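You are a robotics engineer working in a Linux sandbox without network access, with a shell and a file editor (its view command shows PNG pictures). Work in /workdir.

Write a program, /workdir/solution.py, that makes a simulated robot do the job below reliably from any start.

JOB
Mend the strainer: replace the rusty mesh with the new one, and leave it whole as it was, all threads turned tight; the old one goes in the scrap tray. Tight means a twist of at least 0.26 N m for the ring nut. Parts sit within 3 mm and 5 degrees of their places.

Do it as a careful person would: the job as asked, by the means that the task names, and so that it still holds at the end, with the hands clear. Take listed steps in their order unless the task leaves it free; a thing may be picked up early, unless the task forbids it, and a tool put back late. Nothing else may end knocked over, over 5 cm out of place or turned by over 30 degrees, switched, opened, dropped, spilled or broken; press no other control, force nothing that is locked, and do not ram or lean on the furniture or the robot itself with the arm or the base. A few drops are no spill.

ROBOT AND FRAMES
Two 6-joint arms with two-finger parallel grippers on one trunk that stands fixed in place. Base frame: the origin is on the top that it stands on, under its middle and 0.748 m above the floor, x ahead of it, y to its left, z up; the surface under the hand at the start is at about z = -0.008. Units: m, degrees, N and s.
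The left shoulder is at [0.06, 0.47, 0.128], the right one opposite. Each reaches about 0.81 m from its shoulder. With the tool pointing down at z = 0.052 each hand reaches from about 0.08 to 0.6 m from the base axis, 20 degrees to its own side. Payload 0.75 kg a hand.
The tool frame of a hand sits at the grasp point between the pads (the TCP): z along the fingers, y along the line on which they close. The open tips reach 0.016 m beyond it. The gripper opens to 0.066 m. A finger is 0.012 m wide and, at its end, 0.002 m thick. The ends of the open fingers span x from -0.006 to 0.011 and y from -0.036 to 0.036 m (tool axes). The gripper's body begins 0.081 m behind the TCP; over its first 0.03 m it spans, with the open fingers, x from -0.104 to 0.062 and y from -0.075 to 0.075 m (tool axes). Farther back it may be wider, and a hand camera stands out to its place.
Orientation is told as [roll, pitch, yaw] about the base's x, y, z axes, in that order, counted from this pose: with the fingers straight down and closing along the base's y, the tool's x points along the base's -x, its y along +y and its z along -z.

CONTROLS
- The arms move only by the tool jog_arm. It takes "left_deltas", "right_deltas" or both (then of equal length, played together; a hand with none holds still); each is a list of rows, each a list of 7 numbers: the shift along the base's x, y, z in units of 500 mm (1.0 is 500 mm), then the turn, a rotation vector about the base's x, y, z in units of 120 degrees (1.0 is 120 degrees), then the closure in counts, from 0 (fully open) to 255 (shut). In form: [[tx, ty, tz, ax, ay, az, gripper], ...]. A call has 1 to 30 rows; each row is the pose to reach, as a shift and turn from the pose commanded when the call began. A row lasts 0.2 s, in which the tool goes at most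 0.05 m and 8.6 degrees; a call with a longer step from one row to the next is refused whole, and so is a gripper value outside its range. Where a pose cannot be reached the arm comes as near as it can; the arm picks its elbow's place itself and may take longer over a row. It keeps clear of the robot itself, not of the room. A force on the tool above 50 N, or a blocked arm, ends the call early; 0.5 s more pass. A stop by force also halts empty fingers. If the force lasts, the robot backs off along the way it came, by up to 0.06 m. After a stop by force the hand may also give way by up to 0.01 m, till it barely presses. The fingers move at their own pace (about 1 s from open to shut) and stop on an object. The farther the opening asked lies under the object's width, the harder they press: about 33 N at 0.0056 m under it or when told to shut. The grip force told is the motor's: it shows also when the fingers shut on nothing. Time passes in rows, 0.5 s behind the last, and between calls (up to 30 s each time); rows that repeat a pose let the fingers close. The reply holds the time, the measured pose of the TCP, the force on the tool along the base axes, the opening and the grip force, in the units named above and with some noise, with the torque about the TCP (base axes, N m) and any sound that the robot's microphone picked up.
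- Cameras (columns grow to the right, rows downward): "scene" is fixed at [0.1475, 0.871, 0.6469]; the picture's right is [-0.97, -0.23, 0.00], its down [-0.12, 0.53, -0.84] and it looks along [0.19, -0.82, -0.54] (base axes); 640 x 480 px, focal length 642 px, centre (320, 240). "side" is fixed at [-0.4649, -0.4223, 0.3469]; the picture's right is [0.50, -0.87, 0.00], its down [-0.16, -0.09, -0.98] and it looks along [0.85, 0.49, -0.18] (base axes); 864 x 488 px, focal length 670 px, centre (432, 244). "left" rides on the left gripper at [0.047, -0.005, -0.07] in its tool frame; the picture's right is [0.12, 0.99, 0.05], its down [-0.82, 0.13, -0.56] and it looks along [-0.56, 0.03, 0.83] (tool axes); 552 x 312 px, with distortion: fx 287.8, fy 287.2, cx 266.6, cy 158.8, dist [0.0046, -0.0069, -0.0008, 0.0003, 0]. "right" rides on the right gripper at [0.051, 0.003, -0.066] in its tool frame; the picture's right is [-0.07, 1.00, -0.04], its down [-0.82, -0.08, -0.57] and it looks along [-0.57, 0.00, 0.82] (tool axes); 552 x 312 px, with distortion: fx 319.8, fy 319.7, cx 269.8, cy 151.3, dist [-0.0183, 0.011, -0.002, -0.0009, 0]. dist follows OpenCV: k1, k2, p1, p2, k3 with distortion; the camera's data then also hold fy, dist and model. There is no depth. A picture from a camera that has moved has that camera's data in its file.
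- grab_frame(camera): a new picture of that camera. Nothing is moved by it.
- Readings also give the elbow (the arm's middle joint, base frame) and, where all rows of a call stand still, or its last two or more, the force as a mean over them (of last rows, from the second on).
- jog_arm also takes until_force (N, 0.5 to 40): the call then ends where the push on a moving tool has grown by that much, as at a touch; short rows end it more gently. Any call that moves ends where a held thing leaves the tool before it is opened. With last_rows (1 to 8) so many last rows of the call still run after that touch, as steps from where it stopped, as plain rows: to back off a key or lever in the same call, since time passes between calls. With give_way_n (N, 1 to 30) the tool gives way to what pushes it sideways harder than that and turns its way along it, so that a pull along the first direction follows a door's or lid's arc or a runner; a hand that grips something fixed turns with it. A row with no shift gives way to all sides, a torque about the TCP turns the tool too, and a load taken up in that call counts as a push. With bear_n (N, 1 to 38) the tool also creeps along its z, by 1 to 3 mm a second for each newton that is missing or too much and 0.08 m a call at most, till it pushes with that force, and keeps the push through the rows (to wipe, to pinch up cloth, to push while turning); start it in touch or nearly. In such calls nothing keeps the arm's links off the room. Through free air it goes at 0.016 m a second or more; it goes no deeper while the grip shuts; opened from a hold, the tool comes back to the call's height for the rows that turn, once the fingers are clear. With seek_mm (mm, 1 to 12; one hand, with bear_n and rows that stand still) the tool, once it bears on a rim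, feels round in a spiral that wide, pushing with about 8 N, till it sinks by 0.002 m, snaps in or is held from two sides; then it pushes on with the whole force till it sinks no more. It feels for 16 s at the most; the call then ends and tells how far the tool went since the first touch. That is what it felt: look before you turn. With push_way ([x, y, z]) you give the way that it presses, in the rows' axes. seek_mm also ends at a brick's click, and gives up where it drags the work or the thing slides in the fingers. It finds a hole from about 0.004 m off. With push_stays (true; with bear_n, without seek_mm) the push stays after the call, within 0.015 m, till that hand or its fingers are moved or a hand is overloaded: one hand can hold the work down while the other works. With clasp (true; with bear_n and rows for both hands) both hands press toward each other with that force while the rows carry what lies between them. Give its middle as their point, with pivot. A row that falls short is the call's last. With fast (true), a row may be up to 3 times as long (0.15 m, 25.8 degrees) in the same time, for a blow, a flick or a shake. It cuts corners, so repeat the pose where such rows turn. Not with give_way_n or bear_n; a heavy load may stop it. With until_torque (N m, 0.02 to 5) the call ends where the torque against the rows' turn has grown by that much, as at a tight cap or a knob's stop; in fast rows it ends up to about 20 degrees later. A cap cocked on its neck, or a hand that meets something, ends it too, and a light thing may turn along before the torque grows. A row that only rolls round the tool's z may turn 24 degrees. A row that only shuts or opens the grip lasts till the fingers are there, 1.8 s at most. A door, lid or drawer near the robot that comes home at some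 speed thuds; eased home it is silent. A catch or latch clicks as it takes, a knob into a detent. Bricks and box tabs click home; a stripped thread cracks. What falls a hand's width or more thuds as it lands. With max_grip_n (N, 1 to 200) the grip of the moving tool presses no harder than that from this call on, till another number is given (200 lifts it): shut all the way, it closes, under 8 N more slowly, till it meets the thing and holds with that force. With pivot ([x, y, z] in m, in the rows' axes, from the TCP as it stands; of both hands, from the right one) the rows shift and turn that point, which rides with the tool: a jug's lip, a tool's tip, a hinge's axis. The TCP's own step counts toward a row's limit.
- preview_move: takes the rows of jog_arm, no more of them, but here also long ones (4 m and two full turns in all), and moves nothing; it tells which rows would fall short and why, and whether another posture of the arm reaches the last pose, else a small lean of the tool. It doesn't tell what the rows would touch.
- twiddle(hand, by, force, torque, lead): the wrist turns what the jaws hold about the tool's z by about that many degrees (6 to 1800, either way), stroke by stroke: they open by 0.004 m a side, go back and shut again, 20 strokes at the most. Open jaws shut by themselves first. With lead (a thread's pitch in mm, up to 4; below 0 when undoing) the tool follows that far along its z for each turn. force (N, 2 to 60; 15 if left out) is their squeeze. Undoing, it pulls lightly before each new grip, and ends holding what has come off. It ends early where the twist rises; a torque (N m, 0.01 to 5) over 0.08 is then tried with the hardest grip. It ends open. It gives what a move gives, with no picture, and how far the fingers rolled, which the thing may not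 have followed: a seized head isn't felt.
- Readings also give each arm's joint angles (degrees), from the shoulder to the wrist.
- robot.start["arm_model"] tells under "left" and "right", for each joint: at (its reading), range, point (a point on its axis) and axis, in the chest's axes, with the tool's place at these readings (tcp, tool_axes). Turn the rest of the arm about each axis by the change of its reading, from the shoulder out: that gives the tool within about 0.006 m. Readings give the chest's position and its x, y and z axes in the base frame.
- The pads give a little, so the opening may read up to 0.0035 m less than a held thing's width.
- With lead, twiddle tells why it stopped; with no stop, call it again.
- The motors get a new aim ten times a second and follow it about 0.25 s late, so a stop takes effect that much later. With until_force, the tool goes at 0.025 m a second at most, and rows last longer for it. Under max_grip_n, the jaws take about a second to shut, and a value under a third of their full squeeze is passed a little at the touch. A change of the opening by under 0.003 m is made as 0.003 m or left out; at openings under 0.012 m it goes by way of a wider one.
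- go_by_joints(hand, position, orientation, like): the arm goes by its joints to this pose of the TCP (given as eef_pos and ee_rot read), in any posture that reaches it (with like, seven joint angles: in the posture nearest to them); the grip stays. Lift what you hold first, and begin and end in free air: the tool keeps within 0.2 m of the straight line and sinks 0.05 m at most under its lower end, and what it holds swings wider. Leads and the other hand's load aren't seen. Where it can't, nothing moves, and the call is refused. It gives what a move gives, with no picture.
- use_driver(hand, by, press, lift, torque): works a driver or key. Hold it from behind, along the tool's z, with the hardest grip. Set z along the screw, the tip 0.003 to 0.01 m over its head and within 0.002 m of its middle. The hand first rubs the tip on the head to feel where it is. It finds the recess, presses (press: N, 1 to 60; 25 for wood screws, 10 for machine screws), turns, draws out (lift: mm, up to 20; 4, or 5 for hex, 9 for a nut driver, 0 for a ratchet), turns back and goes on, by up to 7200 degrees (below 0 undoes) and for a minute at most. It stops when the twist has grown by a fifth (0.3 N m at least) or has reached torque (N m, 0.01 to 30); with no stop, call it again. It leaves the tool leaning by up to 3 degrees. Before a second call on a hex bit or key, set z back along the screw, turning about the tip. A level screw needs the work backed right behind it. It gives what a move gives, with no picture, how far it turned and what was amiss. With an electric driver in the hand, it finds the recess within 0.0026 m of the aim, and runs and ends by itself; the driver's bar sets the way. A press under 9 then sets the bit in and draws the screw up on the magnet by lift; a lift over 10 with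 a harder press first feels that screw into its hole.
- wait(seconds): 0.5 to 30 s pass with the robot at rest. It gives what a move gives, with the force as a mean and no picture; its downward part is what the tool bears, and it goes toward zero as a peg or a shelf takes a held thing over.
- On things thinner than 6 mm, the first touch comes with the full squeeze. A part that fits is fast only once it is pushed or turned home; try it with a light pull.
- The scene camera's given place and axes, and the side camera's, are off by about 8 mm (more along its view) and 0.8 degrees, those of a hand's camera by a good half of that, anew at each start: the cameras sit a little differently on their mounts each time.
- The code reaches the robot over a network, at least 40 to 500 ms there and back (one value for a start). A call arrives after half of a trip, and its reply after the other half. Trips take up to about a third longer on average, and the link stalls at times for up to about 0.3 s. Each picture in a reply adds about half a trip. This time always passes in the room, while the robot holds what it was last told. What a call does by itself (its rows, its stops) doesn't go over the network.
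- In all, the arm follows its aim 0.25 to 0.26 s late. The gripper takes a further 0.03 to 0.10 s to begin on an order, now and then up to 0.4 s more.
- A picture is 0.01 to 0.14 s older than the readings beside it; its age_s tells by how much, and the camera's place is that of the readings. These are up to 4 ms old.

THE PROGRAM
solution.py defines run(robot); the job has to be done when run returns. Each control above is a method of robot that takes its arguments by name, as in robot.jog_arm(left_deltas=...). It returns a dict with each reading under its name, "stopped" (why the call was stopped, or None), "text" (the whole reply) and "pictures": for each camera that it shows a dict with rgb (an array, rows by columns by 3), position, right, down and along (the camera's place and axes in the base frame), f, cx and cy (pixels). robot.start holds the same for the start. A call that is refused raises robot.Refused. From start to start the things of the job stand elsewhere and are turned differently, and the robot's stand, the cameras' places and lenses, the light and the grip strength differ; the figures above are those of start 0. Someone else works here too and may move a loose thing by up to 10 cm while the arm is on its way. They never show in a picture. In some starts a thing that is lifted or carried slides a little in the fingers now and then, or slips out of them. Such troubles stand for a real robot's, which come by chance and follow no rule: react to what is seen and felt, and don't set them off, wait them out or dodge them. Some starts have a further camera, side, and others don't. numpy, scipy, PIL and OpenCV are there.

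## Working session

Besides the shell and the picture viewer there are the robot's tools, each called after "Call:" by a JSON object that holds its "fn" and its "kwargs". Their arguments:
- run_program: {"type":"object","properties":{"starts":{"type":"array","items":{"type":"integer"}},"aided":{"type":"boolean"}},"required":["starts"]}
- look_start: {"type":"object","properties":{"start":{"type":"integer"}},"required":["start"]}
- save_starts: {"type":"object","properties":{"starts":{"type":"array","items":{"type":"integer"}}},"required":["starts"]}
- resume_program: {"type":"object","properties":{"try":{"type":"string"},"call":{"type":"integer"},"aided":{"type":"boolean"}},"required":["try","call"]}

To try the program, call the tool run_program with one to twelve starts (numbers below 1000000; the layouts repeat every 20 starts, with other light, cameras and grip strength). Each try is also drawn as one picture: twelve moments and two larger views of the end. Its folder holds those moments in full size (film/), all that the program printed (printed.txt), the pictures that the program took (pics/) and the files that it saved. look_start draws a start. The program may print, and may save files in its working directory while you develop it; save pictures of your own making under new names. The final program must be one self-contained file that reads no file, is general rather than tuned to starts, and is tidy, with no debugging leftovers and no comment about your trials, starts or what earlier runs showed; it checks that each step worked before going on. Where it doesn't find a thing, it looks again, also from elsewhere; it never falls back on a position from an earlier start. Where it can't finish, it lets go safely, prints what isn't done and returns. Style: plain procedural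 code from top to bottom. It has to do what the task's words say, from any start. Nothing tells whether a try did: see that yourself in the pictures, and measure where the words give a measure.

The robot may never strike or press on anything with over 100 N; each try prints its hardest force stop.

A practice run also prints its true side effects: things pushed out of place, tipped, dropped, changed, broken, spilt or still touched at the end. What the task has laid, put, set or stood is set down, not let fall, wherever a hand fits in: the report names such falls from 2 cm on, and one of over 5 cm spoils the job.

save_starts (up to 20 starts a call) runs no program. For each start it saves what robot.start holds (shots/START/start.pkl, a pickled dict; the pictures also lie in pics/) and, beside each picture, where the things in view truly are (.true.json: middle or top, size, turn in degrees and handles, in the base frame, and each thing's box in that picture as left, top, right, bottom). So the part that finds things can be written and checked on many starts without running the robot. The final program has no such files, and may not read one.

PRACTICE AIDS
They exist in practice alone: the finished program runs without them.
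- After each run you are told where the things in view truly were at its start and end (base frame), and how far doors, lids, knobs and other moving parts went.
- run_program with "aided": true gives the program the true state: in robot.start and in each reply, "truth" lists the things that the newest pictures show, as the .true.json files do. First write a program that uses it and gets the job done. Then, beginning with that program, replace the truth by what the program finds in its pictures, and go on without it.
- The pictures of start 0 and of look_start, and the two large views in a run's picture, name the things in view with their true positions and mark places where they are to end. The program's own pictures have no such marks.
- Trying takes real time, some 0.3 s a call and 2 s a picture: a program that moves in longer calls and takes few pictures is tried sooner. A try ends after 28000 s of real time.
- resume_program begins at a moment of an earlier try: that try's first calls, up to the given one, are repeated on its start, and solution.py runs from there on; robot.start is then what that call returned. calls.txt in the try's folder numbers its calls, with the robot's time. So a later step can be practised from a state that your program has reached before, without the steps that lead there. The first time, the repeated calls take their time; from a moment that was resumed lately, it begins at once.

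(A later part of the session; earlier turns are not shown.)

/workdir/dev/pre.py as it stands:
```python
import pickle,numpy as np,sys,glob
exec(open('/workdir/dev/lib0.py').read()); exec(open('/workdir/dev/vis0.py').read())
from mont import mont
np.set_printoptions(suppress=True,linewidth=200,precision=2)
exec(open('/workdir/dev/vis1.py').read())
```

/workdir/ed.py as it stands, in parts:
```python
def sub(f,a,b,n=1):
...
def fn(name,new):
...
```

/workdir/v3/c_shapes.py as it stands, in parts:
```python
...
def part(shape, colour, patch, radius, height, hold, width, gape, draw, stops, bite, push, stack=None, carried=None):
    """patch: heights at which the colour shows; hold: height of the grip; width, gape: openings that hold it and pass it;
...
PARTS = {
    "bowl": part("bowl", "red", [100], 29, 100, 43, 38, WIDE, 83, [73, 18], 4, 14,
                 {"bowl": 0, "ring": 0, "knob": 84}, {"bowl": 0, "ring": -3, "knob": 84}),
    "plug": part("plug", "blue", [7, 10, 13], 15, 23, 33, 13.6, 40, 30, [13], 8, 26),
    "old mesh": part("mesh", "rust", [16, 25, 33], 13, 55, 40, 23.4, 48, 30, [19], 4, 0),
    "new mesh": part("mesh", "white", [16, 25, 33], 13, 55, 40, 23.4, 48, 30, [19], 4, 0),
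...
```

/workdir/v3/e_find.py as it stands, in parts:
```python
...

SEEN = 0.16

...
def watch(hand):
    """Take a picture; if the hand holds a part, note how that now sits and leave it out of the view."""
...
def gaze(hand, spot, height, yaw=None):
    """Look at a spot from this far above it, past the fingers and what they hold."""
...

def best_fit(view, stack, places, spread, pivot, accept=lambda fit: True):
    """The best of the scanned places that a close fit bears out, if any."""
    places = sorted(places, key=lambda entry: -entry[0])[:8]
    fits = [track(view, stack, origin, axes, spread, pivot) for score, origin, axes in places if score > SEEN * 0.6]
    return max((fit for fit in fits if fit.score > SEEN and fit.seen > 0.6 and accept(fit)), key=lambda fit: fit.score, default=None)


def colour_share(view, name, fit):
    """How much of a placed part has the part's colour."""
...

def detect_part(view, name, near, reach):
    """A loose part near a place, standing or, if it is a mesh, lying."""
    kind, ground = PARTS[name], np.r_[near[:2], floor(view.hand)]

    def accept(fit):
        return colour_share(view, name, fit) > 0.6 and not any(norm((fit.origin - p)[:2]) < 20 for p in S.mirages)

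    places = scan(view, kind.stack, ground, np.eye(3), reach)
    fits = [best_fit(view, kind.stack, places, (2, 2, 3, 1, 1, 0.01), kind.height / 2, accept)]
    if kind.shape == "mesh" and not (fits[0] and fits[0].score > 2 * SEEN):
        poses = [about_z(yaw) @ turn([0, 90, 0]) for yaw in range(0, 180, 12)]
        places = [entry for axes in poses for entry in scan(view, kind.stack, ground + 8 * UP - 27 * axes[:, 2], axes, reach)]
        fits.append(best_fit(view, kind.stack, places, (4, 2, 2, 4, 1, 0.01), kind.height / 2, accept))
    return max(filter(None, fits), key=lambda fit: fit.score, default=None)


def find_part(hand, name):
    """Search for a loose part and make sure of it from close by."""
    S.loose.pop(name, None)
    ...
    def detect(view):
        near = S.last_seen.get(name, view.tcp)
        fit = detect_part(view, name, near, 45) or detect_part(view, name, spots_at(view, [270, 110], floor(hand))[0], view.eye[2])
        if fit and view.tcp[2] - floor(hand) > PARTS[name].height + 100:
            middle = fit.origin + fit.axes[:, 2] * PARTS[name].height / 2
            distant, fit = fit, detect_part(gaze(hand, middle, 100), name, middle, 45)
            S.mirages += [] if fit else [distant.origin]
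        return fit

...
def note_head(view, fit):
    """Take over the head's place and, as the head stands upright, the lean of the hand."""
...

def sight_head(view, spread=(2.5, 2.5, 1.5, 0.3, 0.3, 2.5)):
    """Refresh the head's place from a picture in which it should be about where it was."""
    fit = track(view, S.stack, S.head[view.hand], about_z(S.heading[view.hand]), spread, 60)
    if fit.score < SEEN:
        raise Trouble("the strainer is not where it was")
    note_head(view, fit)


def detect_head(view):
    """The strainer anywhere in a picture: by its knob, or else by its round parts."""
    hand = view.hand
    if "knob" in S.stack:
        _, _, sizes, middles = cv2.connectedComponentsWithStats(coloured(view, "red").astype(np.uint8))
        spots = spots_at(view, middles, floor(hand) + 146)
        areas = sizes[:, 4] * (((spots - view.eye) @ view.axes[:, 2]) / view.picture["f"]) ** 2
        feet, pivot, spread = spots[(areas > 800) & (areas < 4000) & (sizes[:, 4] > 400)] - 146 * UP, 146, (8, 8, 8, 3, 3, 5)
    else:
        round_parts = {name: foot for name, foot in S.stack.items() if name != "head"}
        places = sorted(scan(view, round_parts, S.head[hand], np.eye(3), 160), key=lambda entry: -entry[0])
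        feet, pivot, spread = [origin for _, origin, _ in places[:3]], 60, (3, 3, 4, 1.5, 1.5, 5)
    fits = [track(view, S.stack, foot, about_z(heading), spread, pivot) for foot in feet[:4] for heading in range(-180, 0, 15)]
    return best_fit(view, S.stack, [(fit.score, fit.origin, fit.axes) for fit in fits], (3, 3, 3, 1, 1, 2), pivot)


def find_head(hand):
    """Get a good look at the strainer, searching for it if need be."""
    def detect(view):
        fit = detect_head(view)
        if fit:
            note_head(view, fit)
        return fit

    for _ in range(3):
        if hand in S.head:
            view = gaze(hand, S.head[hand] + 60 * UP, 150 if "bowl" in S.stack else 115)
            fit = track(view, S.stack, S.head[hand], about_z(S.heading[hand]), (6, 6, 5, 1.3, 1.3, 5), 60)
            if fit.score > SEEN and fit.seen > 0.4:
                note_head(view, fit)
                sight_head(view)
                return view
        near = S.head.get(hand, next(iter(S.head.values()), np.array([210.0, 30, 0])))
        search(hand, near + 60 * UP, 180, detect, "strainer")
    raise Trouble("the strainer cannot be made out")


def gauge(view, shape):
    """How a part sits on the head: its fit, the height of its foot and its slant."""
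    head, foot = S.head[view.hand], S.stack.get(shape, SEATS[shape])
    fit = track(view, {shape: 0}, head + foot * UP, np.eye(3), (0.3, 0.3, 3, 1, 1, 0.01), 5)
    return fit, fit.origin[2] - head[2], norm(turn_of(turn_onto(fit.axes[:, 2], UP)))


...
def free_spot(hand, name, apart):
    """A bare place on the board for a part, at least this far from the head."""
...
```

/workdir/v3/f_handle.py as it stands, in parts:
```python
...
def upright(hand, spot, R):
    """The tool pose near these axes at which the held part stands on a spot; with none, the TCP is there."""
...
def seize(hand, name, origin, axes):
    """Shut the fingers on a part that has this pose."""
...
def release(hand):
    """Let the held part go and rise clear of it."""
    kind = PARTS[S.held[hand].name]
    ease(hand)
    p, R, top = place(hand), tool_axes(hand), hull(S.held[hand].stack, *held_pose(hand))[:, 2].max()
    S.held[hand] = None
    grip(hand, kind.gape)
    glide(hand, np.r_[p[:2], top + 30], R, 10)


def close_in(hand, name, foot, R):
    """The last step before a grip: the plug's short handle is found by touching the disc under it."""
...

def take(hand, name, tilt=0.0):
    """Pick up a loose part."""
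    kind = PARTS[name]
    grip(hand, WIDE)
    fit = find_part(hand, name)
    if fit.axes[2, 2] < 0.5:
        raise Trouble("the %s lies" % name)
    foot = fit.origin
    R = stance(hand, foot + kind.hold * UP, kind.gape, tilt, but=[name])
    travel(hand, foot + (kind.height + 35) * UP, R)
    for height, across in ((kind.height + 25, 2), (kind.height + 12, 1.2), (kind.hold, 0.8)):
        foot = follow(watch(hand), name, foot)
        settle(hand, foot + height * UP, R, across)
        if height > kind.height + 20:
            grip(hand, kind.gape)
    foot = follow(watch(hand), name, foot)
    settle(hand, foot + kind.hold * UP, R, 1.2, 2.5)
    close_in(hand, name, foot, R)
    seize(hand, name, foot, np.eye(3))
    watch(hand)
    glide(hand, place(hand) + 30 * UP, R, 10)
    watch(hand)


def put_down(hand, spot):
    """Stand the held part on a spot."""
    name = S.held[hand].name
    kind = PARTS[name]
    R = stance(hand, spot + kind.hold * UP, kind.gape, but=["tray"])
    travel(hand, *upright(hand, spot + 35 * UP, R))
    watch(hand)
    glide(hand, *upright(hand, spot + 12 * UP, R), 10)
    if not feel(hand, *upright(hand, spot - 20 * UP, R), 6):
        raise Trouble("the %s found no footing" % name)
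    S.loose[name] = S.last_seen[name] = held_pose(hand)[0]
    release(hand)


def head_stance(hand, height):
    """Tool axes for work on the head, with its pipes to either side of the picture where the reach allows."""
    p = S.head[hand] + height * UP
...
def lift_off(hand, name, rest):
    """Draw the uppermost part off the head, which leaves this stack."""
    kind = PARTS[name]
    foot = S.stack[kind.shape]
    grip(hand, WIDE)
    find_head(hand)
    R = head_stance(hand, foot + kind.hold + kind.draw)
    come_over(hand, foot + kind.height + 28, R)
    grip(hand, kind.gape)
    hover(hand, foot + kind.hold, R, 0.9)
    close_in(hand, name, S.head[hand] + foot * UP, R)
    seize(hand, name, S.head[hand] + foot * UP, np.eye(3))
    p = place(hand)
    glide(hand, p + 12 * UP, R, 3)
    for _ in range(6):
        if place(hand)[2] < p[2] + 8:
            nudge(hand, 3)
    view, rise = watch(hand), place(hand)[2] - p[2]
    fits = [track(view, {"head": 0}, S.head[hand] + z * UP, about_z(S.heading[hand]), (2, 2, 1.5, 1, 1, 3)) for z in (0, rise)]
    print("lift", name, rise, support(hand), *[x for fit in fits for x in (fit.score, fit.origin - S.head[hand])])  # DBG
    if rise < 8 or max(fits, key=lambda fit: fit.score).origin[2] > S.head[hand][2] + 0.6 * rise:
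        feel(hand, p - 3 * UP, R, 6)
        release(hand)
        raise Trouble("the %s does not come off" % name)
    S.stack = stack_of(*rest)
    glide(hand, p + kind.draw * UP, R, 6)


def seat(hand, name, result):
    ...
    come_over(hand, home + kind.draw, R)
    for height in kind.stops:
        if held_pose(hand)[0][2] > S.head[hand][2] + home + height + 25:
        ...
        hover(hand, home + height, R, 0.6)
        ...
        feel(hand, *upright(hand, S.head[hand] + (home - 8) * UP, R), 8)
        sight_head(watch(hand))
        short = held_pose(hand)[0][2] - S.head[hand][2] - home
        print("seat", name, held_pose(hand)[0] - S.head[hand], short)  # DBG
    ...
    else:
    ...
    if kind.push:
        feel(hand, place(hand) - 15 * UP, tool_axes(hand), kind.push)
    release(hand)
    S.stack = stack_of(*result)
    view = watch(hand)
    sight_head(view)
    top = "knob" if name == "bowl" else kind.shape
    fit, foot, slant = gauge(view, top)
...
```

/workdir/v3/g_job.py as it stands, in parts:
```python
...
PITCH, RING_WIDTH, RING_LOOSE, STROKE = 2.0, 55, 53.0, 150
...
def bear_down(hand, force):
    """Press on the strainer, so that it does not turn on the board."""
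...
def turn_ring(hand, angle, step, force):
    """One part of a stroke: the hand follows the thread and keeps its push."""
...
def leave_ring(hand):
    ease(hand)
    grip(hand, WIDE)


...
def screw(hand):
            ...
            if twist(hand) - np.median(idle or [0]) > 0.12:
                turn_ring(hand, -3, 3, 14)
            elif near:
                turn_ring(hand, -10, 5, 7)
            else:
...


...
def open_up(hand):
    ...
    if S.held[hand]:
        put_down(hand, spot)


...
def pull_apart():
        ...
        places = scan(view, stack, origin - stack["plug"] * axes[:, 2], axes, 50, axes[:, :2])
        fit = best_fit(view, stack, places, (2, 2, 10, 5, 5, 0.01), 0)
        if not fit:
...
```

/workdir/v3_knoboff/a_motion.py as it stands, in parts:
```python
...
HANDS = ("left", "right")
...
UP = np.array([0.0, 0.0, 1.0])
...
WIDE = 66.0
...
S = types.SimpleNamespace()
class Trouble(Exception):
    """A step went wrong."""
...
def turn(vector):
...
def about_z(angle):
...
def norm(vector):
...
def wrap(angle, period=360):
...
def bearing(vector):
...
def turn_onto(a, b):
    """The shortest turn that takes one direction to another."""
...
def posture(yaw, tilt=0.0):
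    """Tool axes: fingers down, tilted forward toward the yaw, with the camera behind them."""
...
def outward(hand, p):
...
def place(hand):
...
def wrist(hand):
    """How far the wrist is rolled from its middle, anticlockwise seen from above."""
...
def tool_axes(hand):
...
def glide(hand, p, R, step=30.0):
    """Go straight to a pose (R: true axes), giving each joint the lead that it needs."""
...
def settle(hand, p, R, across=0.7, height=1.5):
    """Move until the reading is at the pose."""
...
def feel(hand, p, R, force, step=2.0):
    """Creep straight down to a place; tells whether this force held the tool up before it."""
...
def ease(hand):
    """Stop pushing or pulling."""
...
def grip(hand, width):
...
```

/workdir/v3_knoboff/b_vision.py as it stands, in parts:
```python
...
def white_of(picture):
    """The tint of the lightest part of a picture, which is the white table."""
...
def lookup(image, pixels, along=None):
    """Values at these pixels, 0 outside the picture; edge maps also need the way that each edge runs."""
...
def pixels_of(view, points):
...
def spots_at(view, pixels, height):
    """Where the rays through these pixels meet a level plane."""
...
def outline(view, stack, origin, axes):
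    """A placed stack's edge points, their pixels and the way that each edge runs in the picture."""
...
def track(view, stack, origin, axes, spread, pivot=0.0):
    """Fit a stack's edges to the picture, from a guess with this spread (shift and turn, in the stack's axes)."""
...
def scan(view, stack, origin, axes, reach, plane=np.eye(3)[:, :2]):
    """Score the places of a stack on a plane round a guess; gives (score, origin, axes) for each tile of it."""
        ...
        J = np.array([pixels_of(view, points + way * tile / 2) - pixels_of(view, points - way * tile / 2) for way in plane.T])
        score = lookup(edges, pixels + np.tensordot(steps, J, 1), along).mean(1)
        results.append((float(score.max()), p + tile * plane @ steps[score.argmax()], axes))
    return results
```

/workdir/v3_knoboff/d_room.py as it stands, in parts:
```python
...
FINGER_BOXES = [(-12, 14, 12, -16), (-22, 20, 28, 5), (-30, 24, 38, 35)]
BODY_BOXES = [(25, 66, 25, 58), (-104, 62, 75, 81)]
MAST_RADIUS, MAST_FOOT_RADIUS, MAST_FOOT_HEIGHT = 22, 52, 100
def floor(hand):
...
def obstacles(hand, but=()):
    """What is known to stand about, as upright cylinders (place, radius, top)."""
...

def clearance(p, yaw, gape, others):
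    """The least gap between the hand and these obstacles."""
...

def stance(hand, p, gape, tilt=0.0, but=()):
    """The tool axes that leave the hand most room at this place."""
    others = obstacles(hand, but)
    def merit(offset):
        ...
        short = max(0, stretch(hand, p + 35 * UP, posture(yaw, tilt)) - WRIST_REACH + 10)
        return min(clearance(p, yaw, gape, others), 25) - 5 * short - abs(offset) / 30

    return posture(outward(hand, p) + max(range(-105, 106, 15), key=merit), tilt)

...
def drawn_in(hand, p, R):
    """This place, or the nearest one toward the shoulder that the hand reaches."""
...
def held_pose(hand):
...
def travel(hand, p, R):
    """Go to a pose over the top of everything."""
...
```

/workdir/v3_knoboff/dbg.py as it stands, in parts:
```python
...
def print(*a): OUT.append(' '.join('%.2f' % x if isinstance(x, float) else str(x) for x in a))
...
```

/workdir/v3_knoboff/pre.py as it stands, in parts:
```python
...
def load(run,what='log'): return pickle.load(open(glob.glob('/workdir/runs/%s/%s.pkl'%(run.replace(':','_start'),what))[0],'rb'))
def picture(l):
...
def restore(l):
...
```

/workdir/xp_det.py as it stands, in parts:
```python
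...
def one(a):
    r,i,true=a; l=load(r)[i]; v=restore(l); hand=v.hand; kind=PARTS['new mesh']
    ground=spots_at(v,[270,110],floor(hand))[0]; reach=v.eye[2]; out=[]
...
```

```bash
cd /workdir && python3 - <<'EOF'
s=open('xp_det.py').read()
s=s.replace("l=load(r)[i]; v=restore(l)","l=load(r)[i]; S.white={h:white_of(picture(l)) for h in HANDS}; S.head={}; v=restore(l)")
open('xp_det.py','w').write(s)
EOF
cat > xp_det2.py <<'EOF'
import pickle,numpy as np
np.set_printoptions(suppress=True,precision=2)
for r,i,vis,out in pickle.load(open('/tmp/det.pkl','rb')):
    out=[o for o in out if o['col']>.6 and o['score']>.13]
    s=''
    for name,sel in (('T',[o for o in out if o['err']<30 and o['lying']==(r[-2:] in('49','52'))]),('Fu',[o for o in out if o['err']>30 and not o['lying']]),('Fl',[o for o in out if o['err']>30 and o['lying']])):
        if sel:
            o=max(sel,key=lambda o:min(o['sides'])); s+=' | %s r%d %.2f s%.1f c%.1f m%.2f'%(name,o['rank'],o['score'],o['seen'],o['col'],min(o['sides']))+('' if name=='T' else ' %.0f,%.0f'%tuple(o['mid'][:2]))
    if s or vis: print(r,i,int(vis),s)
EOF
time OMP_NUM_THREADS=1 OPENBLAS_NUM_THREADS=1 python3 xp_det.py; python3 xp_det2.py
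```

```text
81
021:41 0 1  | Fu r0 0.22 s1.0 c0.9 m0.08 231,-44 | Fl r13 0.13 s1.0 c0.6 m0.02 251,8
021:41 2 1  | Fl r5 0.21 s1.0 c1.0 m-0.02 -64,126
021:41 3 1  | T r0 0.29 s1.0 c0.9 m0.10 | Fu r4 0.15 s0.7 c1.0 m0.04 542,-195
021:41 4 1  | T r4 0.29 s1.0 c0.9 m0.11 | Fu r1 0.29 s1.0 c0.8 m0.13 223,-97 | Fl r26 0.16 s1.0 c1.0 m-0.02 163,-201
021:42 0 1  | Fu r0 0.17 s1.0 c0.9 m0.06 136,-5 | Fl r19 0.18 s1.0 c1.0 m-0.02 93,21
021:42 2 0  | Fl r26 0.28 s1.0 c0.7 m0.03 224,-117
021:42 3 1  | T r0 0.23 s1.0 c1.0 m0.04 | Fl r20 0.28 s0.9 c1.0 m0.01 -2,-61
021:42 4 1  | T r1 0.34 s1.0 c1.0 m0.16
021:43 0 1  | T r7 0.21 s1.0 c0.9 m0.05 | Fl r2 0.26 s1.0 c1.0 m-0.02 159,-51
021:43 2 0  | Fu r2 0.13 s1.0 c0.9 m0.05 298,23 | Fl r26 0.17 s1.0 c1.0 m0.00 49,-1
021:43 3 1  | T r0 0.29 s1.0 c1.0 m0.15 | Fl r15 0.20 s1.0 c1.0 m-0.08 -36,-72
021:43 4 1  | T r0 0.35 s1.0 c1.0 m0.21 | Fl r22 0.29 s0.7 c1.0 m-0.01 156,113
021:46 0 1  | Fu r1 0.23 s1.0 c1.0 m0.15 179,27 | Fl r12 0.17 s1.0 c1.0 m0.06 182,45
021:46 2 0  | Fl r14 0.33 s0.7 c1.0 m-0.01 -7,125
021:46 3 1  | Fu r1 0.26 s1.0 c1.0 m0.13 173,9 | Fl r9 0.26 s1.0 c0.7 m0.06 163,54
021:46 4 1  | T r0 0.33 s1.0 c1.0 m0.17 | Fl r21 0.21 s1.0 c1.0 m-0.03 128,-202
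021:48 0 1  | Fu r2 0.15 s1.0 c1.0 m0.04 455,-321 | Fl r21 0.36 s0.8 c1.0 m-0.01 548,-263
021:48 2 1  | T r0 0.33 s1.0 c1.0 m0.23 | Fl r27 0.14 s1.0 c1.0 m-0.00 33,-180
021:48 3 1  | T r2 0.32 s1.0 c0.7 m0.13 | Fl r12 0.26 s0.8 c1.0 m-0.02 309,-272
021:48 4 0  | Fl r27 0.22 s1.0 c1.0 m-0.04 532,-244
021:49 0 0  | Fl r0 0.35 s1.0 c1.0 m-0.02 154,-343
021:49 2 1  | T r5 0.26 s1.0 c1.0 m0.25 | Fu r0 0.15 s1.0 c1.0 m0.10 63,-126 | Fl r26 0.14 s1.0 c1.0 m-0.01 75,-88
021:49 3 1  | Fu r3 0.19 s0.7 c1.0 m0.04 390,-347 | Fl r25 0.19 s1.0 c1.0 m0.01 -20,-45
021:49 4 0  | Fl r8 0.32 s1.0 c1.0 m-0.03 149,-232
021:52 0 0  | Fl r15 0.24 s1.0 c1.0 m-0.02 457,-336
021:52 2 1  | Fl r5 0.23 s1.0 c1.0 m0.14 -29,-84
021:52 3 1  | Fl r12 0.25 s0.9 c1.0 m-0.00 -116,2
021:52 4 0  | Fl r17 0.18 s1.0 c1.0 m-0.02 172,-388
021:53 0 1  | Fu r7 0.14 s0.7 c1.0 m-0.15 573,-290 | Fl r23 0.16 s1.0 c1.0 m0.01 447,-349
021:53 2 0  | Fl r21 0.16 s1.0 c1.0 m-0.02 -57,125
021:53 3 0  | Fl r11 0.22 s1.0 c1.0 m-0.01 446,-290
021:53 4 0  | Fl r19 0.31 s0.8 c1.0 m-0.03 109,-226
021:54 0 1  | T r0 0.26 s1.0 c0.8 m0.10 | Fl r26 0.22 s0.8 c1.0 m-0.04 170,-178
021:54 2 1  | T r0 0.25 s1.0 c0.6 m-0.01 | Fl r28 0.20 s1.0 c1.0 m0.02 -121,-6
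021:54 3 1  | T r0 0.27 s1.0 c0.7 m-0.00
021:54 4 1  | T r0 0.35 s1.0 c1.0 m0.12 | Fl r18 0.14 s1.0 c1.0 m-0.04 437,-300
021:55 0 1  | T r0 0.32 s1.0 c1.0 m0.16 | Fl r6 0.23 s1.0 c0.7 m0.00 44,-250
021:55 2 0  | Fl r28 0.14 s1.0 c0.8 m0.12 75,-7
021:55 3 0  | Fl r22 0.28 s0.8 c1.0 m-0.03 -110,37
021:55 4 0  | Fl r18 0.20 s1.0 c1.0 m-0.08 479,-362
021:56 0 1  | Fl r25 0.15 s1.0 c0.8 m0.06 246,103
021:56 2 0  | Fu r0 0.13 s1.0 c1.0 m-0.00 -172,-213 | Fl r26 0.20 s1.0 c1.0 m-0.01 5,107
021:56 3 1  | T r7 0.30 s1.0 c1.0 m0.10 | Fl r19 0.26 s0.7 c1.0 m0.00 -23,-2
021:56 4 1  | Fl r25 0.19 s1.0 c1.0 m-0.03 335,-162
021:59 0 1  | T r0 0.32 s1.0 c0.6 m0.20 | Fl r7 0.25 s0.9 c1.0 m-0.05 131,-40
021:59 2 1  | T r0 0.43 s1.0 c0.8 m0.30 | Fl r25 0.19 s1.0 c0.9 m0.04 237,-62
021:59 3 1  | T r0 0.38 s1.0 c0.8 m0.23 | Fl r22 0.22 s1.0 c1.0 m-0.04 121,-173
021:59 4 1  | T r0 0.37 s1.0 c1.0 m0.21
026:1 2 1  | T r0 0.41 s1.0 c0.9 m0.26 | Fl r16 0.19 s1.0 c1.0 m-0.06 62,41
026:1 3 1  | T r0 0.40 s1.0 c0.9 m0.25 | Fl r1 0.32 s1.0 c1.0 m-0.02 333,-174
026:1 47 1  | T r1 0.39 s1.0 c0.9 m0.23 | Fl r3 0.33 s1.0 c1.0 m-0.02 342,-174
026:2 4 1  | T r0 0.34 s1.0 c0.9 m0.19 | Fl r21 0.33 s0.7 c1.0 m-0.03 -16,-36
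026:2 5 1  | T r0 0.36 s1.0 c0.9 m0.28 | Fl r12 0.24 s1.0 c1.0 m-0.04 77,-8
026:2 6 1  | T r0 0.35 s1.0 c1.0 m0.24 | Fl r25 0.16 s1.0 c0.6 m0.03 165,-59
026:2 7 1  | T r1 0.37 s1.0 c0.9 m0.27 | Fl r11 0.20 s1.0 c1.0 m-0.05 78,-13
026:2 53 1  | T r0 0.37 s1.0 c1.0 m0.27 | Fl r14 0.20 s1.0 c1.0 m-0.01 81,-7
026:2 54 1  | T r0 0.37 s1.0 c1.0 m0.27 | Fl r18 0.20 s1.0 c1.0 m-0.01 8,154
026:3 2 1  | T r0 0.28 s1.0 c1.0 m0.03 | Fl r15 0.35 s0.6 c1.0 m-0.05 129,193
026:3 3 1  | T r3 0.44 s1.0 c0.9 m0.39 | Fl r5 0.18 s1.0 c1.0 m-0.01 140,98
026:3 4 1  | T r1 0.29 s1.0 c1.0 m0.09 | Fl r25 0.30 s0.7 c1.0 m-0.04 133,141
026:3 5 1  | T r0 0.35 s1.0 c0.8 m0.17 | Fl r21 0.22 s1.0 c0.8 m-0.01 222,99
026:3 50 1  | T r0 0.36 s1.0 c0.9 m0.17 | Fl r5 0.14 s0.9 c1.0 m-0.00 140,27
026:4 4 0  | Fl r27 0.31 s0.7 c1.0 m-0.04 -22,-46
026:4 5 0  | Fl r25 0.29 s0.7 c1.0 m-0.01 50,10
026:5 2 0  | Fl r16 0.18 s0.9 c1.0 m-0.05 70,36
026:5 3 0  | Fl r6 0.28 s1.0 c1.0 m-0.01 53,74
026:5 48 0  | Fl r8 0.21 s1.0 c1.0 m0.00 40,84
026:5 49 0  | Fl r21 0.21 s1.0 c1.0 m0.00 40,85
026:5 50 0  | Fl r13 0.17 s1.0 c1.0 m-0.00 -22,142
026:6 2 1  | T r1 0.37 s1.0 c0.7 m0.25 | Fl r21 0.25 s1.0 c1.0 m0.00 -77,130
026:6 3 1  | T r0 0.39 s1.0 c0.6 m0.28 | Fl r4 0.27 s0.9 c0.6 m-0.02 14,29
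026:6 48 1  | T r0 0.39 s1.0 c0.8 m0.26 | Fl r26 0.30 s0.8 c1.0 m-0.03 108,-74
026:6 60 1  | Fl r29 0.24 s1.0 c1.0 m-0.04 110,-45
026:6 61 0  | Fl r11 0.27 s1.0 c1.0 m-0.01 -6,94
026:7 2 1  | T r0 0.44 s1.0 c0.6 m0.32 | Fl r8 0.21 s1.0 c1.0 m-0.00 -63,116
026:7 3 1  | Fu r6 0.13 s1.0 c0.9 m0.01 -16,-27 | Fl r20 0.40 s0.7 c1.0 m-0.03 -62,-42
026:7 49 1  | T r0 0.37 s1.0 c0.9 m0.24 | Fu r5 0.14 s0.7 c1.0 m0.00 88,-147 | Fl r24 0.31 s0.6 c1.0 m-0.03 280,-197
026:7 62 1  | Fl r2 0.42 s0.7 c1.0 m-0.02 -55,-46
026:7 63 1  | Fl r5 0.40 s0.7 c1.0 m-0.03 -48,-51
026:8 4 1  | T r1 0.32 s0.9 c0.6 m-0.04 | Fl r0 0.26 s1.0 c1.0 m-0.07 56,-102
026:8 5 1  | T r0 0.33 s1.0 c0.8 m0.05 | Fl r18 0.33 s0.7 c1.0 m-0.02 49,-61
real	2m35.633s
user	5m4.311s
sys	0m0.927s
```

```bash
cd /workdir && python3 - <<'EOF'
exec(open('/workdir/v3/pre.py').read())
L=load('026:1'); last=None
for j,l in enumerate(L):
    for t in l['truth'] or []:
        if t['name']=='rusty mesh' and (last is None or abs(t['tilt']-last)>3): print(j,l['tag'][-30:],t); last=t['tilt']
print([t for t in L[-1]['truth'] if t['name'] in('swirl plug','new mesh','strainer head','strainer bowl','ring nut')])
EOF
python3 tr.py 026:1 226 246 plug | cut -c1-400;  python3 tr.py 026:3 300 328 bowl,ring | cut -c1-420
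```

```text
0 ey/find_head/search/gaze/watch {'name': 'rusty mesh', 'centre': [0.211, 0.106, 0.081], 'size': [0.025, 0.025, 0.055], 'yaw': -94.0, 'tilt': 0, 'foot_top_z': [0.054, 0.109]}
37 pull_apart/watch {'name': 'rusty mesh', 'centre': [0.187, 0.008, 0.213], 'size': [0.025, 0.025, 0.055], 'yaw': -174.0, 'tilt': 90, 'foot_top_z': [0.2, 0.225]}
43 pull_apart/watch {'name': 'rusty mesh', 'centre': [0.227, -0.2, 0.202], 'size': [0.025, 0.025, 0.055], 'yaw': 95.0, 'tilt': 178, 'foot_top_z': [0.174, 0.23]}
[{'name': 'new mesh', 'centre': [0.207, 0.105, 0.081], 'size': [0.025, 0.025, 0.055], 'yaw': -171.0, 'tilt': 0, 'foot_top_z': [0.054, 0.109]}, {'name': 'swirl plug', 'centre': [0.207, 0.104, 0.113], 'size': [0.029, 0.029, 0.022], 'yaw': -98.0, 'tilt': 4, 'foot_top_z': [0.101, 0.125]}, {'name': 'strainer bowl', 'centre': [0.206, 0.104, 0.105], 'size': [0.047, 0.047, 0.095], 'yaw': -75.0, 'tilt': 0, 'foot_top_z': [0.058, 0.153]}, {'name': 'ring nut', 'centre': [0.207, 0.105, 0.064], 'size': [0.057, 0.057, 0.019], 'yaw': -120.0, 'tilt': 0, 'foot_top_z': [0.054, 0.073]}, {'name': 'strainer head', 'centre': [0.207, 0.105, 0.038], 'size': [0.132, 0.08, 0.06], 'yaw': -97.0, 'tilt': 0, 'foot_top_z': [0.008, 0.068]}]

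  L65 plug 0.32 d-0.8,-0.3,4.1 a-3.4,0.2; head 0.31 d0.1,-0.4,-0.1 a-0.3,-0.1; T:plug 209,109 z114 y-91 t4
226 l seat/feel/creep -0.4,0.2,134.0 y0 F 1,-0,2 w13.5 foot 0.2,0.1,103.3   | -0.1,-0.4,101.1/2  | 0.2,-0.4,99.4/2  | 0.0,0.3,96.8/4  | -0.0,0.4,95.8/3  | 0.2,-0.6,95.3/6 
232 l seat/feel/nudge -0.5,-0.8,125.7 y1 F -1,1,8 w13.5 foot 0.3,-1.0,95.0  
233 l seat/feel/nudge -0.3,-1.2,125.1 y1 F 0,0,8 w13.5 foot 0.6,-1.5,94.4  
234 l seat/feel/nudge -0.2,-1.1,124.0 y1 F -0,1,8 w13.5 foot 0.7,-1.5,93.3  
235 l seat/feel/nudge -0.4,-1.0,123.4 y1 F -1,2,10 w13.5 foot 0.5,-1.4,92.7  
  L66 plug 0.37 d-1.1,-0.5,5.0 a-3.9,1.4; head 0.34 d0.0,-0.1,-0.0 a-0.1,-0.1; T:plug 210,107 z101 y-90 t4
236 l seat/feel/nudge -0.2,-0.8,123.0 y1 F -1,2,20 w13.5 foot 1.0,-1.3,92.0  
237 l seat/feel/nudge -0.2,-0.8,123.0 y1 F -3,5,22 w13.5 foot 1.0,-1.4,92.0  
238 l seat/feel/nudge -0.3,-0.8,122.9 y1 F -2,6,25 w13.5 foot 0.9,-1.5,91.9  
239 l seat/feel/nudge -0.3,-0.8,122.9 y1 F -3,6,26 w13.5 foot 1.0,-1.5,91.9  
240 l release/ease/nudge -0.4,-0.5,122.8 y1 F -1,2,7 w13.5 foot 0.8,-1.1,91.8  
241 l release/ease/nudge -0.6,-0.1,122.8 y1 F -0,3,5 w13.5 foot 0.6,-0.5,91.8  
242 l release/ease/nudge -0.5,0.3,122.6 y1 F -1,2,2 w13.5 foot 0.6,0.1,91.6  
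243 l release/grip/nudge -0.9,0.7,120.8 y1 F -1,3,-0 w40.5   
244 l seat/release/glide -0.6,0.2,145.5 y1 F 0,-0,-2 w40.5   
  L67 head 0.32 d0.3,-0.6,-0.2 a-0.2,0.3; plug 0.38 d-0.1,-0.1,2.1 a-1.9,0.4; T:plug 209,109 z101 y-90 t4
245 l take/grip/nudge -0.3,0.1,146.1 y1 F 1,-1,-1 w65.5   

300 l seat/feel/creep -1.5,0.3,102.2 y3 F 0,1,1 w37.8 foot -0.4,0.2,60.3   | 0.3,0.2,59.2/1  | 0.4,0.6,54.5/-1  | 0.5,0.5,53.4/0  | 0.7,0.1,52.5/1  | 0.8,0.2,49.6/12 
306 l seat/feel/nudge -0.4,0.1,91.5 y3 F 2,3,10 w37.8 foot 0.8,0.1,49.6  
  L88 bowl 0.31 d-0.5,0.6,6.4 a0.7,0.1; head 0.36 d0.1,-0.0,0.4 a-0.1,-0.0; T:bowl 257,66 z51 y-84 t1 T: nut 258,67 z54 y-11 t0
307 l hover/settle/glide -0.9,-0.5,101.3 y3 F 1,-0,-3 w37.8 foot 0.1,0.1,65.9  
308 l hover/settle/creep -0.8,-0.1,103.2 y3 F 0,-1,-3 w37.8 foot 0.2,0.6,67.8   | -0.5,-0.8,68.8/-2  | -0.1,-0.5,68.7/-1 
  L89 bowl 0.34 d0.3,-0.2,-6.4 a-0.5,0.0; head 0.36 d-0.6,0.5,-0.5 a-0.0,0.1; T:bowl 256,65 z64 y-84 t1 T: nut 258,66 z60 y-11 t1
311 l hover/settle/creep -1.2,-0.1,109.7 y3 F 1,-0,-4 w37.8 foot -0.2,-0.0,67.9  
  L90 bowl 0.35 d0.0,0.0,-0.0 a-0.0,0.2; head 0.34 d-0.1,-0.1,0.1 a0.1,-0.0; T:bowl 256,67 z69 y-83 t1 T: nut 257,67 z65 y-10 t1
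312 l seat/feel/creep -0.7,0.8,108.3 y3 F 3,-4,-1 w37.8 foot 0.5,0.8,66.5   | -1.0,-0.5,65.8/-1  | 0.3,-0.3,64.4/-3  | -0.3,0.3,62.8/-0  | -0.3,0.0,61.4/-0  | -0.1,-0.6,59.0/0  | 0.4,1.5,54.0/-2  | 0.6,-0.1,53.5/1  | 0.5,0.4,51.6/1  | 0.7,-0.1,50.0/7 
322 l seat/feel/nudge -0.3,-0.4,91.7 y3 F 2,2,10 w37.8 foot 0.8,-0.2,49.9  
  L91 bowl 0.30 d-0.4,0.5,5.8 a0.6,0.1; head 0.36 d0.1,-0.1,0.2 a-0.0,-0.0; T:bowl 256,66 z51 y-83 t2 T: nut 257,67 z54 y-11 t0
323 l seat/feel/nudge -0.2,-0.3,91.2 y3 F 2,1,15 w37.8 foot 1.4,0.1,52.1  
324 l release/ease/nudge -0.2,-0.3,91.2 y3 F 0,2,7 w37.8 foot 1.4,0.1,52.1  
325 l release/ease/nudge -0.7,0.3,91.3 y3 F 2,2,-2 w37.8 foot 0.7,0.8,52.2  
326 l release/grip/nudge -2.0,1.2,91.3 y3 F -1,3,0 w65.9   
327 l seat/release/glide -2.1,-0.2,184.1 y3 F -0,-0,-2 w65.9   
```

```bash
cd /workdir && python3 - <<'EOF'
from ed import *
fn('judge','''
def sides_of(view, pixels, origin, axes):
    """Weights that average an outline's points over each of its four sides."""
    a, b = pixels_of(view, [origin, origin + axes[:, 2]])
    offsets = pixels - (pixels.min(0) + pixels.max(0)) / 2
    angles = np.degrees(np.arctan2(offsets[:, 1], offsets[:, 0])) - bearing(b - a)
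    member = (np.round(angles / 90) % 4)[:, None] == np.arange(4)
    return member / np.maximum(member.sum(0), 1)


def judge(view, stack, origin, axes):
    """A placed stack with scores for how well the picture bears it out, in all and on its weakest side."""
    _, pixels, along = outline(view, stack, origin, axes)
    seen = lookup(~view.hidden, pixels)
    merit = lookup(view.edges, pixels, along) * seen
    return types.SimpleNamespace(origin=origin, axes=axes, seen=seen.mean(), score=merit.sum() / max(seen.sum(), 0.3 * len(seen)),
                                 weakest=(merit @ sides_of(view, pixels, origin, axes)).min())


def best(fits):
    return max(fits, key=lambda fit: fit.score, default=None)
''')
sub('b_','''        score = lookup(edges, pixels + np.tensordot(steps, J, 1), along).mean(1)
''','''        sides = lookup(edges, pixels + np.tensordot(steps, J, 1), along) @ sides_of(view, pixels, p, axes)
        score = sides.mean(1) + sides.min(1)
''')
sub('e_','SEEN = 0.16','SEEN, SURE = 0.2, 0.27')
fn('best_fit','''
def close_fits(view, stack, places, spread, pivot):
    """Close fits at the best of the scanned places, where the picture bears them out."""
    places = sorted(places, key=lambda entry: -entry[0])[:10]
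    fits = [track(view, stack, origin, axes, spread, pivot) for _, origin, axes in places]
    return [fit for fit in fits if fit.score > SEEN]
''')
fn('detect_part','''
def detect_part(view, name, near, reach):
    """A loose part near a place, standing or, if it is a mesh, lying."""
    kind, ground = PARTS[name], np.r_[near[:2], floor(view.hand)]
    places = scan(view, kind.stack, ground, np.eye(3), reach)
    fits = close_fits(view, kind.stack, places, (2, 2, 3, 1, 1, 0.01), kind.height / 2)
    if kind.shape == "mesh":
        poses = [about_z(yaw) @ turn([0, 90, 0]) for yaw in range(0, 180, 10)]
        places = [entry for axes in poses for entry in scan(view, kind.stack, ground + 8 * UP - 27 * axes[:, 2], axes, reach)]
        fits += [fit for fit in close_fits(view, kind.stack, places, (4, 2, 2, 4, 1, 0.01), kind.height / 2) if fit.weakest > 0.09]
    fits = [fit for fit in fits if fit.seen > 0.7 and colour_share(view, name, fit) > 0.35
            and all(norm((middle_of(name, fit) - p)[:2]) > 20 for p in S.mirages)]
    return max(fits, key=lambda fit: fit.score + fit.weakest, default=None)


def middle_of(name, fit):
    return fit.origin + fit.axes[:, 2] * PARTS[name].height / 2
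''')
sub('e_','''            middle = fit.origin + fit.axes[:, 2] * PARTS[name].height / 2
            distant, fit = fit, detect_part(gaze(hand, middle, 100), name, middle, 45)
            S.mirages += [] if fit else [distant.origin]
''','''            middle = middle_of(name, fit)
            fit = detect_part(gaze(hand, middle, 100), name, middle, 45)
            S.mirages += [] if fit else [middle]
''')
sub('e_','''    middle = fit.origin + fit.axes[:, 2] * PARTS[name].height / 2
    S.loose[name] = S.last_seen[name] = np.r_[middle[:2], floor(hand)]''','''    S.loose[name] = S.last_seen[name] = np.r_[middle_of(name, fit)[:2], floor(hand)]''')
fn('follow','''
def follow(view, name, fit):
    """Refresh the pose of a loose part from a picture in which it should be about where it was."""
    kind = PARTS[name]
    spread = (2, 2, 0.5 if name == "plug" else 2.5, 0.5, 0.5, 0.01) if fit.axes[2, 2] > 0.5 else (2.5, 2, 2, 3, 0.5, 0.01)
    fits = close_fits(view, kind.stack, scan(view, kind.stack, fit.origin, fit.axes, 20), spread, kind.height / 2)
    if not fits:
        raise Trouble("the %s is not where it was" % name)
    return max(fits, key=lambda fit: fit.score + fit.weakest)
''')
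fn('sight_head','''
def fit_head(view, spread):
    """The head about where it was; it may have slid and turned a little."""
    head, heading = S.head[view.hand], S.heading[view.hand]
    fit = track(view, S.stack, head, about_z(heading), spread, 60)
    if fit.score < SURE:
        rough = best(track(view, S.stack, head, about_z(heading + angle), (8, 8, *spread[2:5], 5), 60) for angle in range(-36, 37, 12))
        fit = best([fit, track(view, S.stack, rough.origin, rough.axes, spread, 60)])
    return fit


def sight_head(view, spread=(2.5, 2.5, 1.5, 0.3, 0.3, 2.5)):
    fit = fit_head(view, spread)
    if fit.score < SEEN:
        raise Trouble("the strainer is not where it was")
    note_head(view, fit)
''')
sub('e_','''    return best_fit(view, S.stack, [(fit.score, fit.origin, fit.axes) for fit in fits], (3, 3, 3, 1, 1, 2), pivot)''',
'''    fits = close_fits(view, S.stack, [(fit.score, fit.origin, fit.axes) for fit in fits], (3, 3, 3, 1, 1, 2), pivot)
    return best(fit for fit in fits if fit.seen > (0.3 if S.held[hand] else 0.6))''')
sub('e_','''            fit = track(view, S.stack, S.head[hand], about_z(S.heading[hand]), (6, 6, 5, 1.3, 1.3, 5), 60)
            if fit.score > SEEN and fit.seen > 0.4:''','''            fit = fit_head(view, (6, 6, 5, 1.3, 1.3, 5))
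            if fit.score > SEEN + 0.03 and fit.seen > 0.25:''')
sub('f_','max(fits, key=lambda fit: fit.score).origin','best(fits).origin')
sub('g_','best_fit(view, stack, places, (2, 2, 10, 5, 5, 0.01), 0)','best(close_fits(view, stack, places, (2, 2, 10, 5, 5, 0.01), 0))')
sub('f_','''    glide(hand, np.r_[p[:2], top + 30], R, 10)''','''    glide(hand, drawn_in(hand, np.r_[p[:2], top + 30], R), R, 10)''')
fn('take','''
def take(hand, name, tilt=0.0):
    """Pick up a loose part."""
    kind = PARTS[name]
    grip(hand, WIDE)
    fit = find_part(hand, name)
    if fit.axes[2, 2] < 0.5:
        stand_up(hand, name, fit)
        grip(hand, WIDE)
        fit = find_part(hand, name)
        if fit.axes[2, 2] < 0.5:
            raise Trouble("the %s does not stand" % name)
    R = stance(hand, fit.origin + kind.hold * UP, kind.gape, tilt, but=[name])
    travel(hand, fit.origin + (kind.height + 35) * UP, R)
    for height, across in ((kind.height + 25, 2), (kind.height + 12, 1.2), (kind.hold, 0.8), (kind.hold, 1.2)):
        fit.axes = np.eye(3)
        fit = follow(watch(hand), name, fit)
        settle(hand, fit.origin + height * UP, R, across)
        if height > kind.height + 20:
            grip(hand, kind.gape)
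    close_in(hand, name, fit.origin, R)
    seize(hand, name, fit.origin, np.eye(3))
    watch(hand)
    glide(hand, place(hand) + 30 * UP, R, 10)
    watch(hand)


def stand_up(hand, name, fit):
    """A lying mesh is taken with the hand tilted forward and stood on its far end with the hand tilted back."""
    kind = PARTS[name]
    spot = free_spot(hand, name, 130)
    middle = middle_of(name, fit)

    def merit(yaw):
        """Room for the hand; a toppled mesh has its foot toward the board."""
        room = min(clearance(middle - 14 * about_z(yaw)[:, 0], posture(yaw, 35), kind.gape, obstacles(hand, [name])), 0)
        return room - max(0, abs(wrap(yaw - outward(hand, middle))) - 130) + 15 * np.cos(np.radians(yaw - bearing(spot - middle)))

    yaw = max((bearing(fit.axes[:, 2]) + flip for flip in (0, 180)), key=merit)
    R = posture(yaw, 35)
    travel(hand, middle - 100 * R[:, 2] - 20 * R[:, 0], R)
    grip(hand, kind.gape)
    for distance in (50, 28, 10):
        fit = follow(watch(hand), name, fit)
        yaw += wrap(bearing(fit.axes[:, 2]) - yaw, 180)
        R, way = posture(yaw, 35), about_z(yaw)[:, 0]
        p = middle_of(name, fit) - 17 * way
        settle(hand, p + 10 * UP - (distance - 10) * R[:, 2], R, 1.5)
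    fit = follow(watch(hand), name, fit)
    if not feel(hand, p - 8 * UP, R, 5):
        raise Trouble("the fingers did not get down to the %s" % name)
    ease(hand)
    seize(hand, name, middle_of(name, fit) + way * kind.height / 2, turn_onto(UP, -way))
    glide(hand, place(hand) - 60 * R[:, 2], R, 10)
    watch(hand)
    put_down(hand, spot, -48)
''')
fn('put_down','''
def put_down(hand, spot, tilt=0.0):
    """Stand the held part on a spot."""
    name = S.held[hand].name
    kind = PARTS[name]
    R = stance(hand, spot + kind.hold * UP, kind.gape, tilt, but=["tray"] if name == "old mesh" else [])

    def pose(height):
        return (spot + height * UP - R @ S.held[hand].origin, R) if tilt else upright(hand, spot + height * UP, R)

    travel(hand, *pose(35))
    watch(hand)
    glide(hand, *pose(14), 10)
    if not feel(hand, *pose(-20), 6):
        raise Trouble("the %s found no footing" % name)
    S.loose[name] = S.last_seen[name] = held_pose(hand)[0]
    release(hand)
''')
fn('clearance','''
def clearance(p, R, gape, others):
    """The least gap between the hand and these obstacles."""
    boxes = [(x0, x1, half + gape / 2, z) for x0, x1, half, z in FINGER_BOXES] + BODY_BOXES
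    points = np.vstack([np.mgrid[x0:x1:9j, -half:half:9j, -z:-z:1j].reshape(3, -1).T for x0, x1, half, z in boxes]) @ R.T + p
    return min(np.maximum(np.linalg.norm((points - spot)[:, :2], axis=1) - radius, points[:, 2] - top).min()
               for spot, radius, top in [*others, (np.zeros(3), MAST_RADIUS, 1000)])
''')
sub('d_','clearance(p, yaw, gape, others), 25)','clearance(p, posture(yaw, tilt), gape, others), 25)')
sub('d_','''    return posture(outward(hand, p) + max(range(-105, 106, 15), key=merit), tilt)''','''    offsets = [offset for offset in range(-105, 106, 15) if tilt >= 0 or abs(offset) > 70]
    return posture(outward(hand, p) + max(offsets, key=merit), tilt)''')
sub('d_','''"""The tool axes that leave the hand most room at this place."""''','''"""The tool axes that leave the hand most room at this place; it tilts back only across the arm."""''')
sub('d_','BODY_BOXES = [(25, 66, 25, 58), (-104, 62, 75, 81)]','BODY_BOXES = [(25, 66, 25, 58), (-35, 35, 75, 81), (-104, 62, 40, 81), (-50, 50, 50, 150)]')
sub('f_','''        sight_head(watch(hand))
        short =''','''        short =''')
sub('f_','''        feel(hand, place(hand) - 15 * UP, tool_axes(hand), kind.push)
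''','''        feel(hand, place(hand) - 15 * UP, tool_axes(hand), kind.push)
    if name == "plug":
        ease(hand)
        grip(hand, 20)
        feel(hand, place(hand) - 15 * UP, tool_axes(hand), kind.push)
''')
sub('e_','(0.3, 0.3, 3, 1, 1, 0.01), 5)','(0.3, 0.3, 3, 2.5, 2.5, 0.01), 8)')
sub('g_','''            ease(hand)
        while wrist(hand) < STROKE - 5:
            turn_ring(hand, min(100, STROKE - wrist(hand)), 20, 1)''','''        bear_down(hand, 9)
        while wrist(hand) < STROKE - 5:
            turn_ring(hand, min(60, STROKE - wrist(hand)), 15, 9)''')
sub('g_','turn_ring(hand, -3, 3, 14)','turn_ring(hand, -2, 2, 14)')
sub('g_','turn_ring(hand, -10, 5, 7)','turn_ring(hand, -6, 6, 7)')
EOF
python3 - <<'EOF'
exec(open('/workdir/v3/pre.py').read())
import time
for r,i in (('021:49',2),('021:49',3),('021:52',2),('021:52',3),('026:5',2),('026:5',3),('026:7',3),('026:2',53),('026:8',4),('026:3',2)):
    l=load(r)[i]; S.white={h:white_of(picture(l)) for h in HANDS}; S.head={}; v=restore(l); S.mirages=[]; t=time.time()
    f=detect_part(v,'new mesh',spots_at(v,[270,110],floor(v.hand))[0],v.eye[2])
    print(r,i,'%.1fs'%(time.time()-t),f and (middle_of('new mesh',f),f.axes[:,2],round(f.score,2),round(f.weakest,2)))
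EOF
python3 mk3.py
```

```text
021:49 2 4.2s (array([  44.1, -122.2,    8.3]), array([-1. ,  0.1, -0. ]), np.float64(0.25), np.float64(0.22))
021:49 3 4.1s None
021:52 2 4.4s (array([-28. , -84. ,   9.8]), array([-1. ,  0.2,  0. ]), np.float64(0.24), np.float64(0.15))
021:52 3 4.1s None
026:5 2 4.7s None
026:5 3 4.1s None
026:7 3 3.9s (array([125.9, -57.9,  37.2]), array([ 0., -0.,  1.]), np.float64(0.45), np.float64(0.39))
026:2 53 4.1s (array([140.9,  47.1,  29.3]), array([0., 0., 1.]), np.float64(0.37), np.float64(0.28))
026:8 4 4.2s (array([  99.4, -168.8,   28.1]), array([ 0., -0.,  1.]), np.float64(0.32), np.float64(0.11))
026:3 2 4.7s (array([172.5,  71.2,  29. ]), array([0., 0., 1.]), np.float64(0.29), np.float64(0.15))
```

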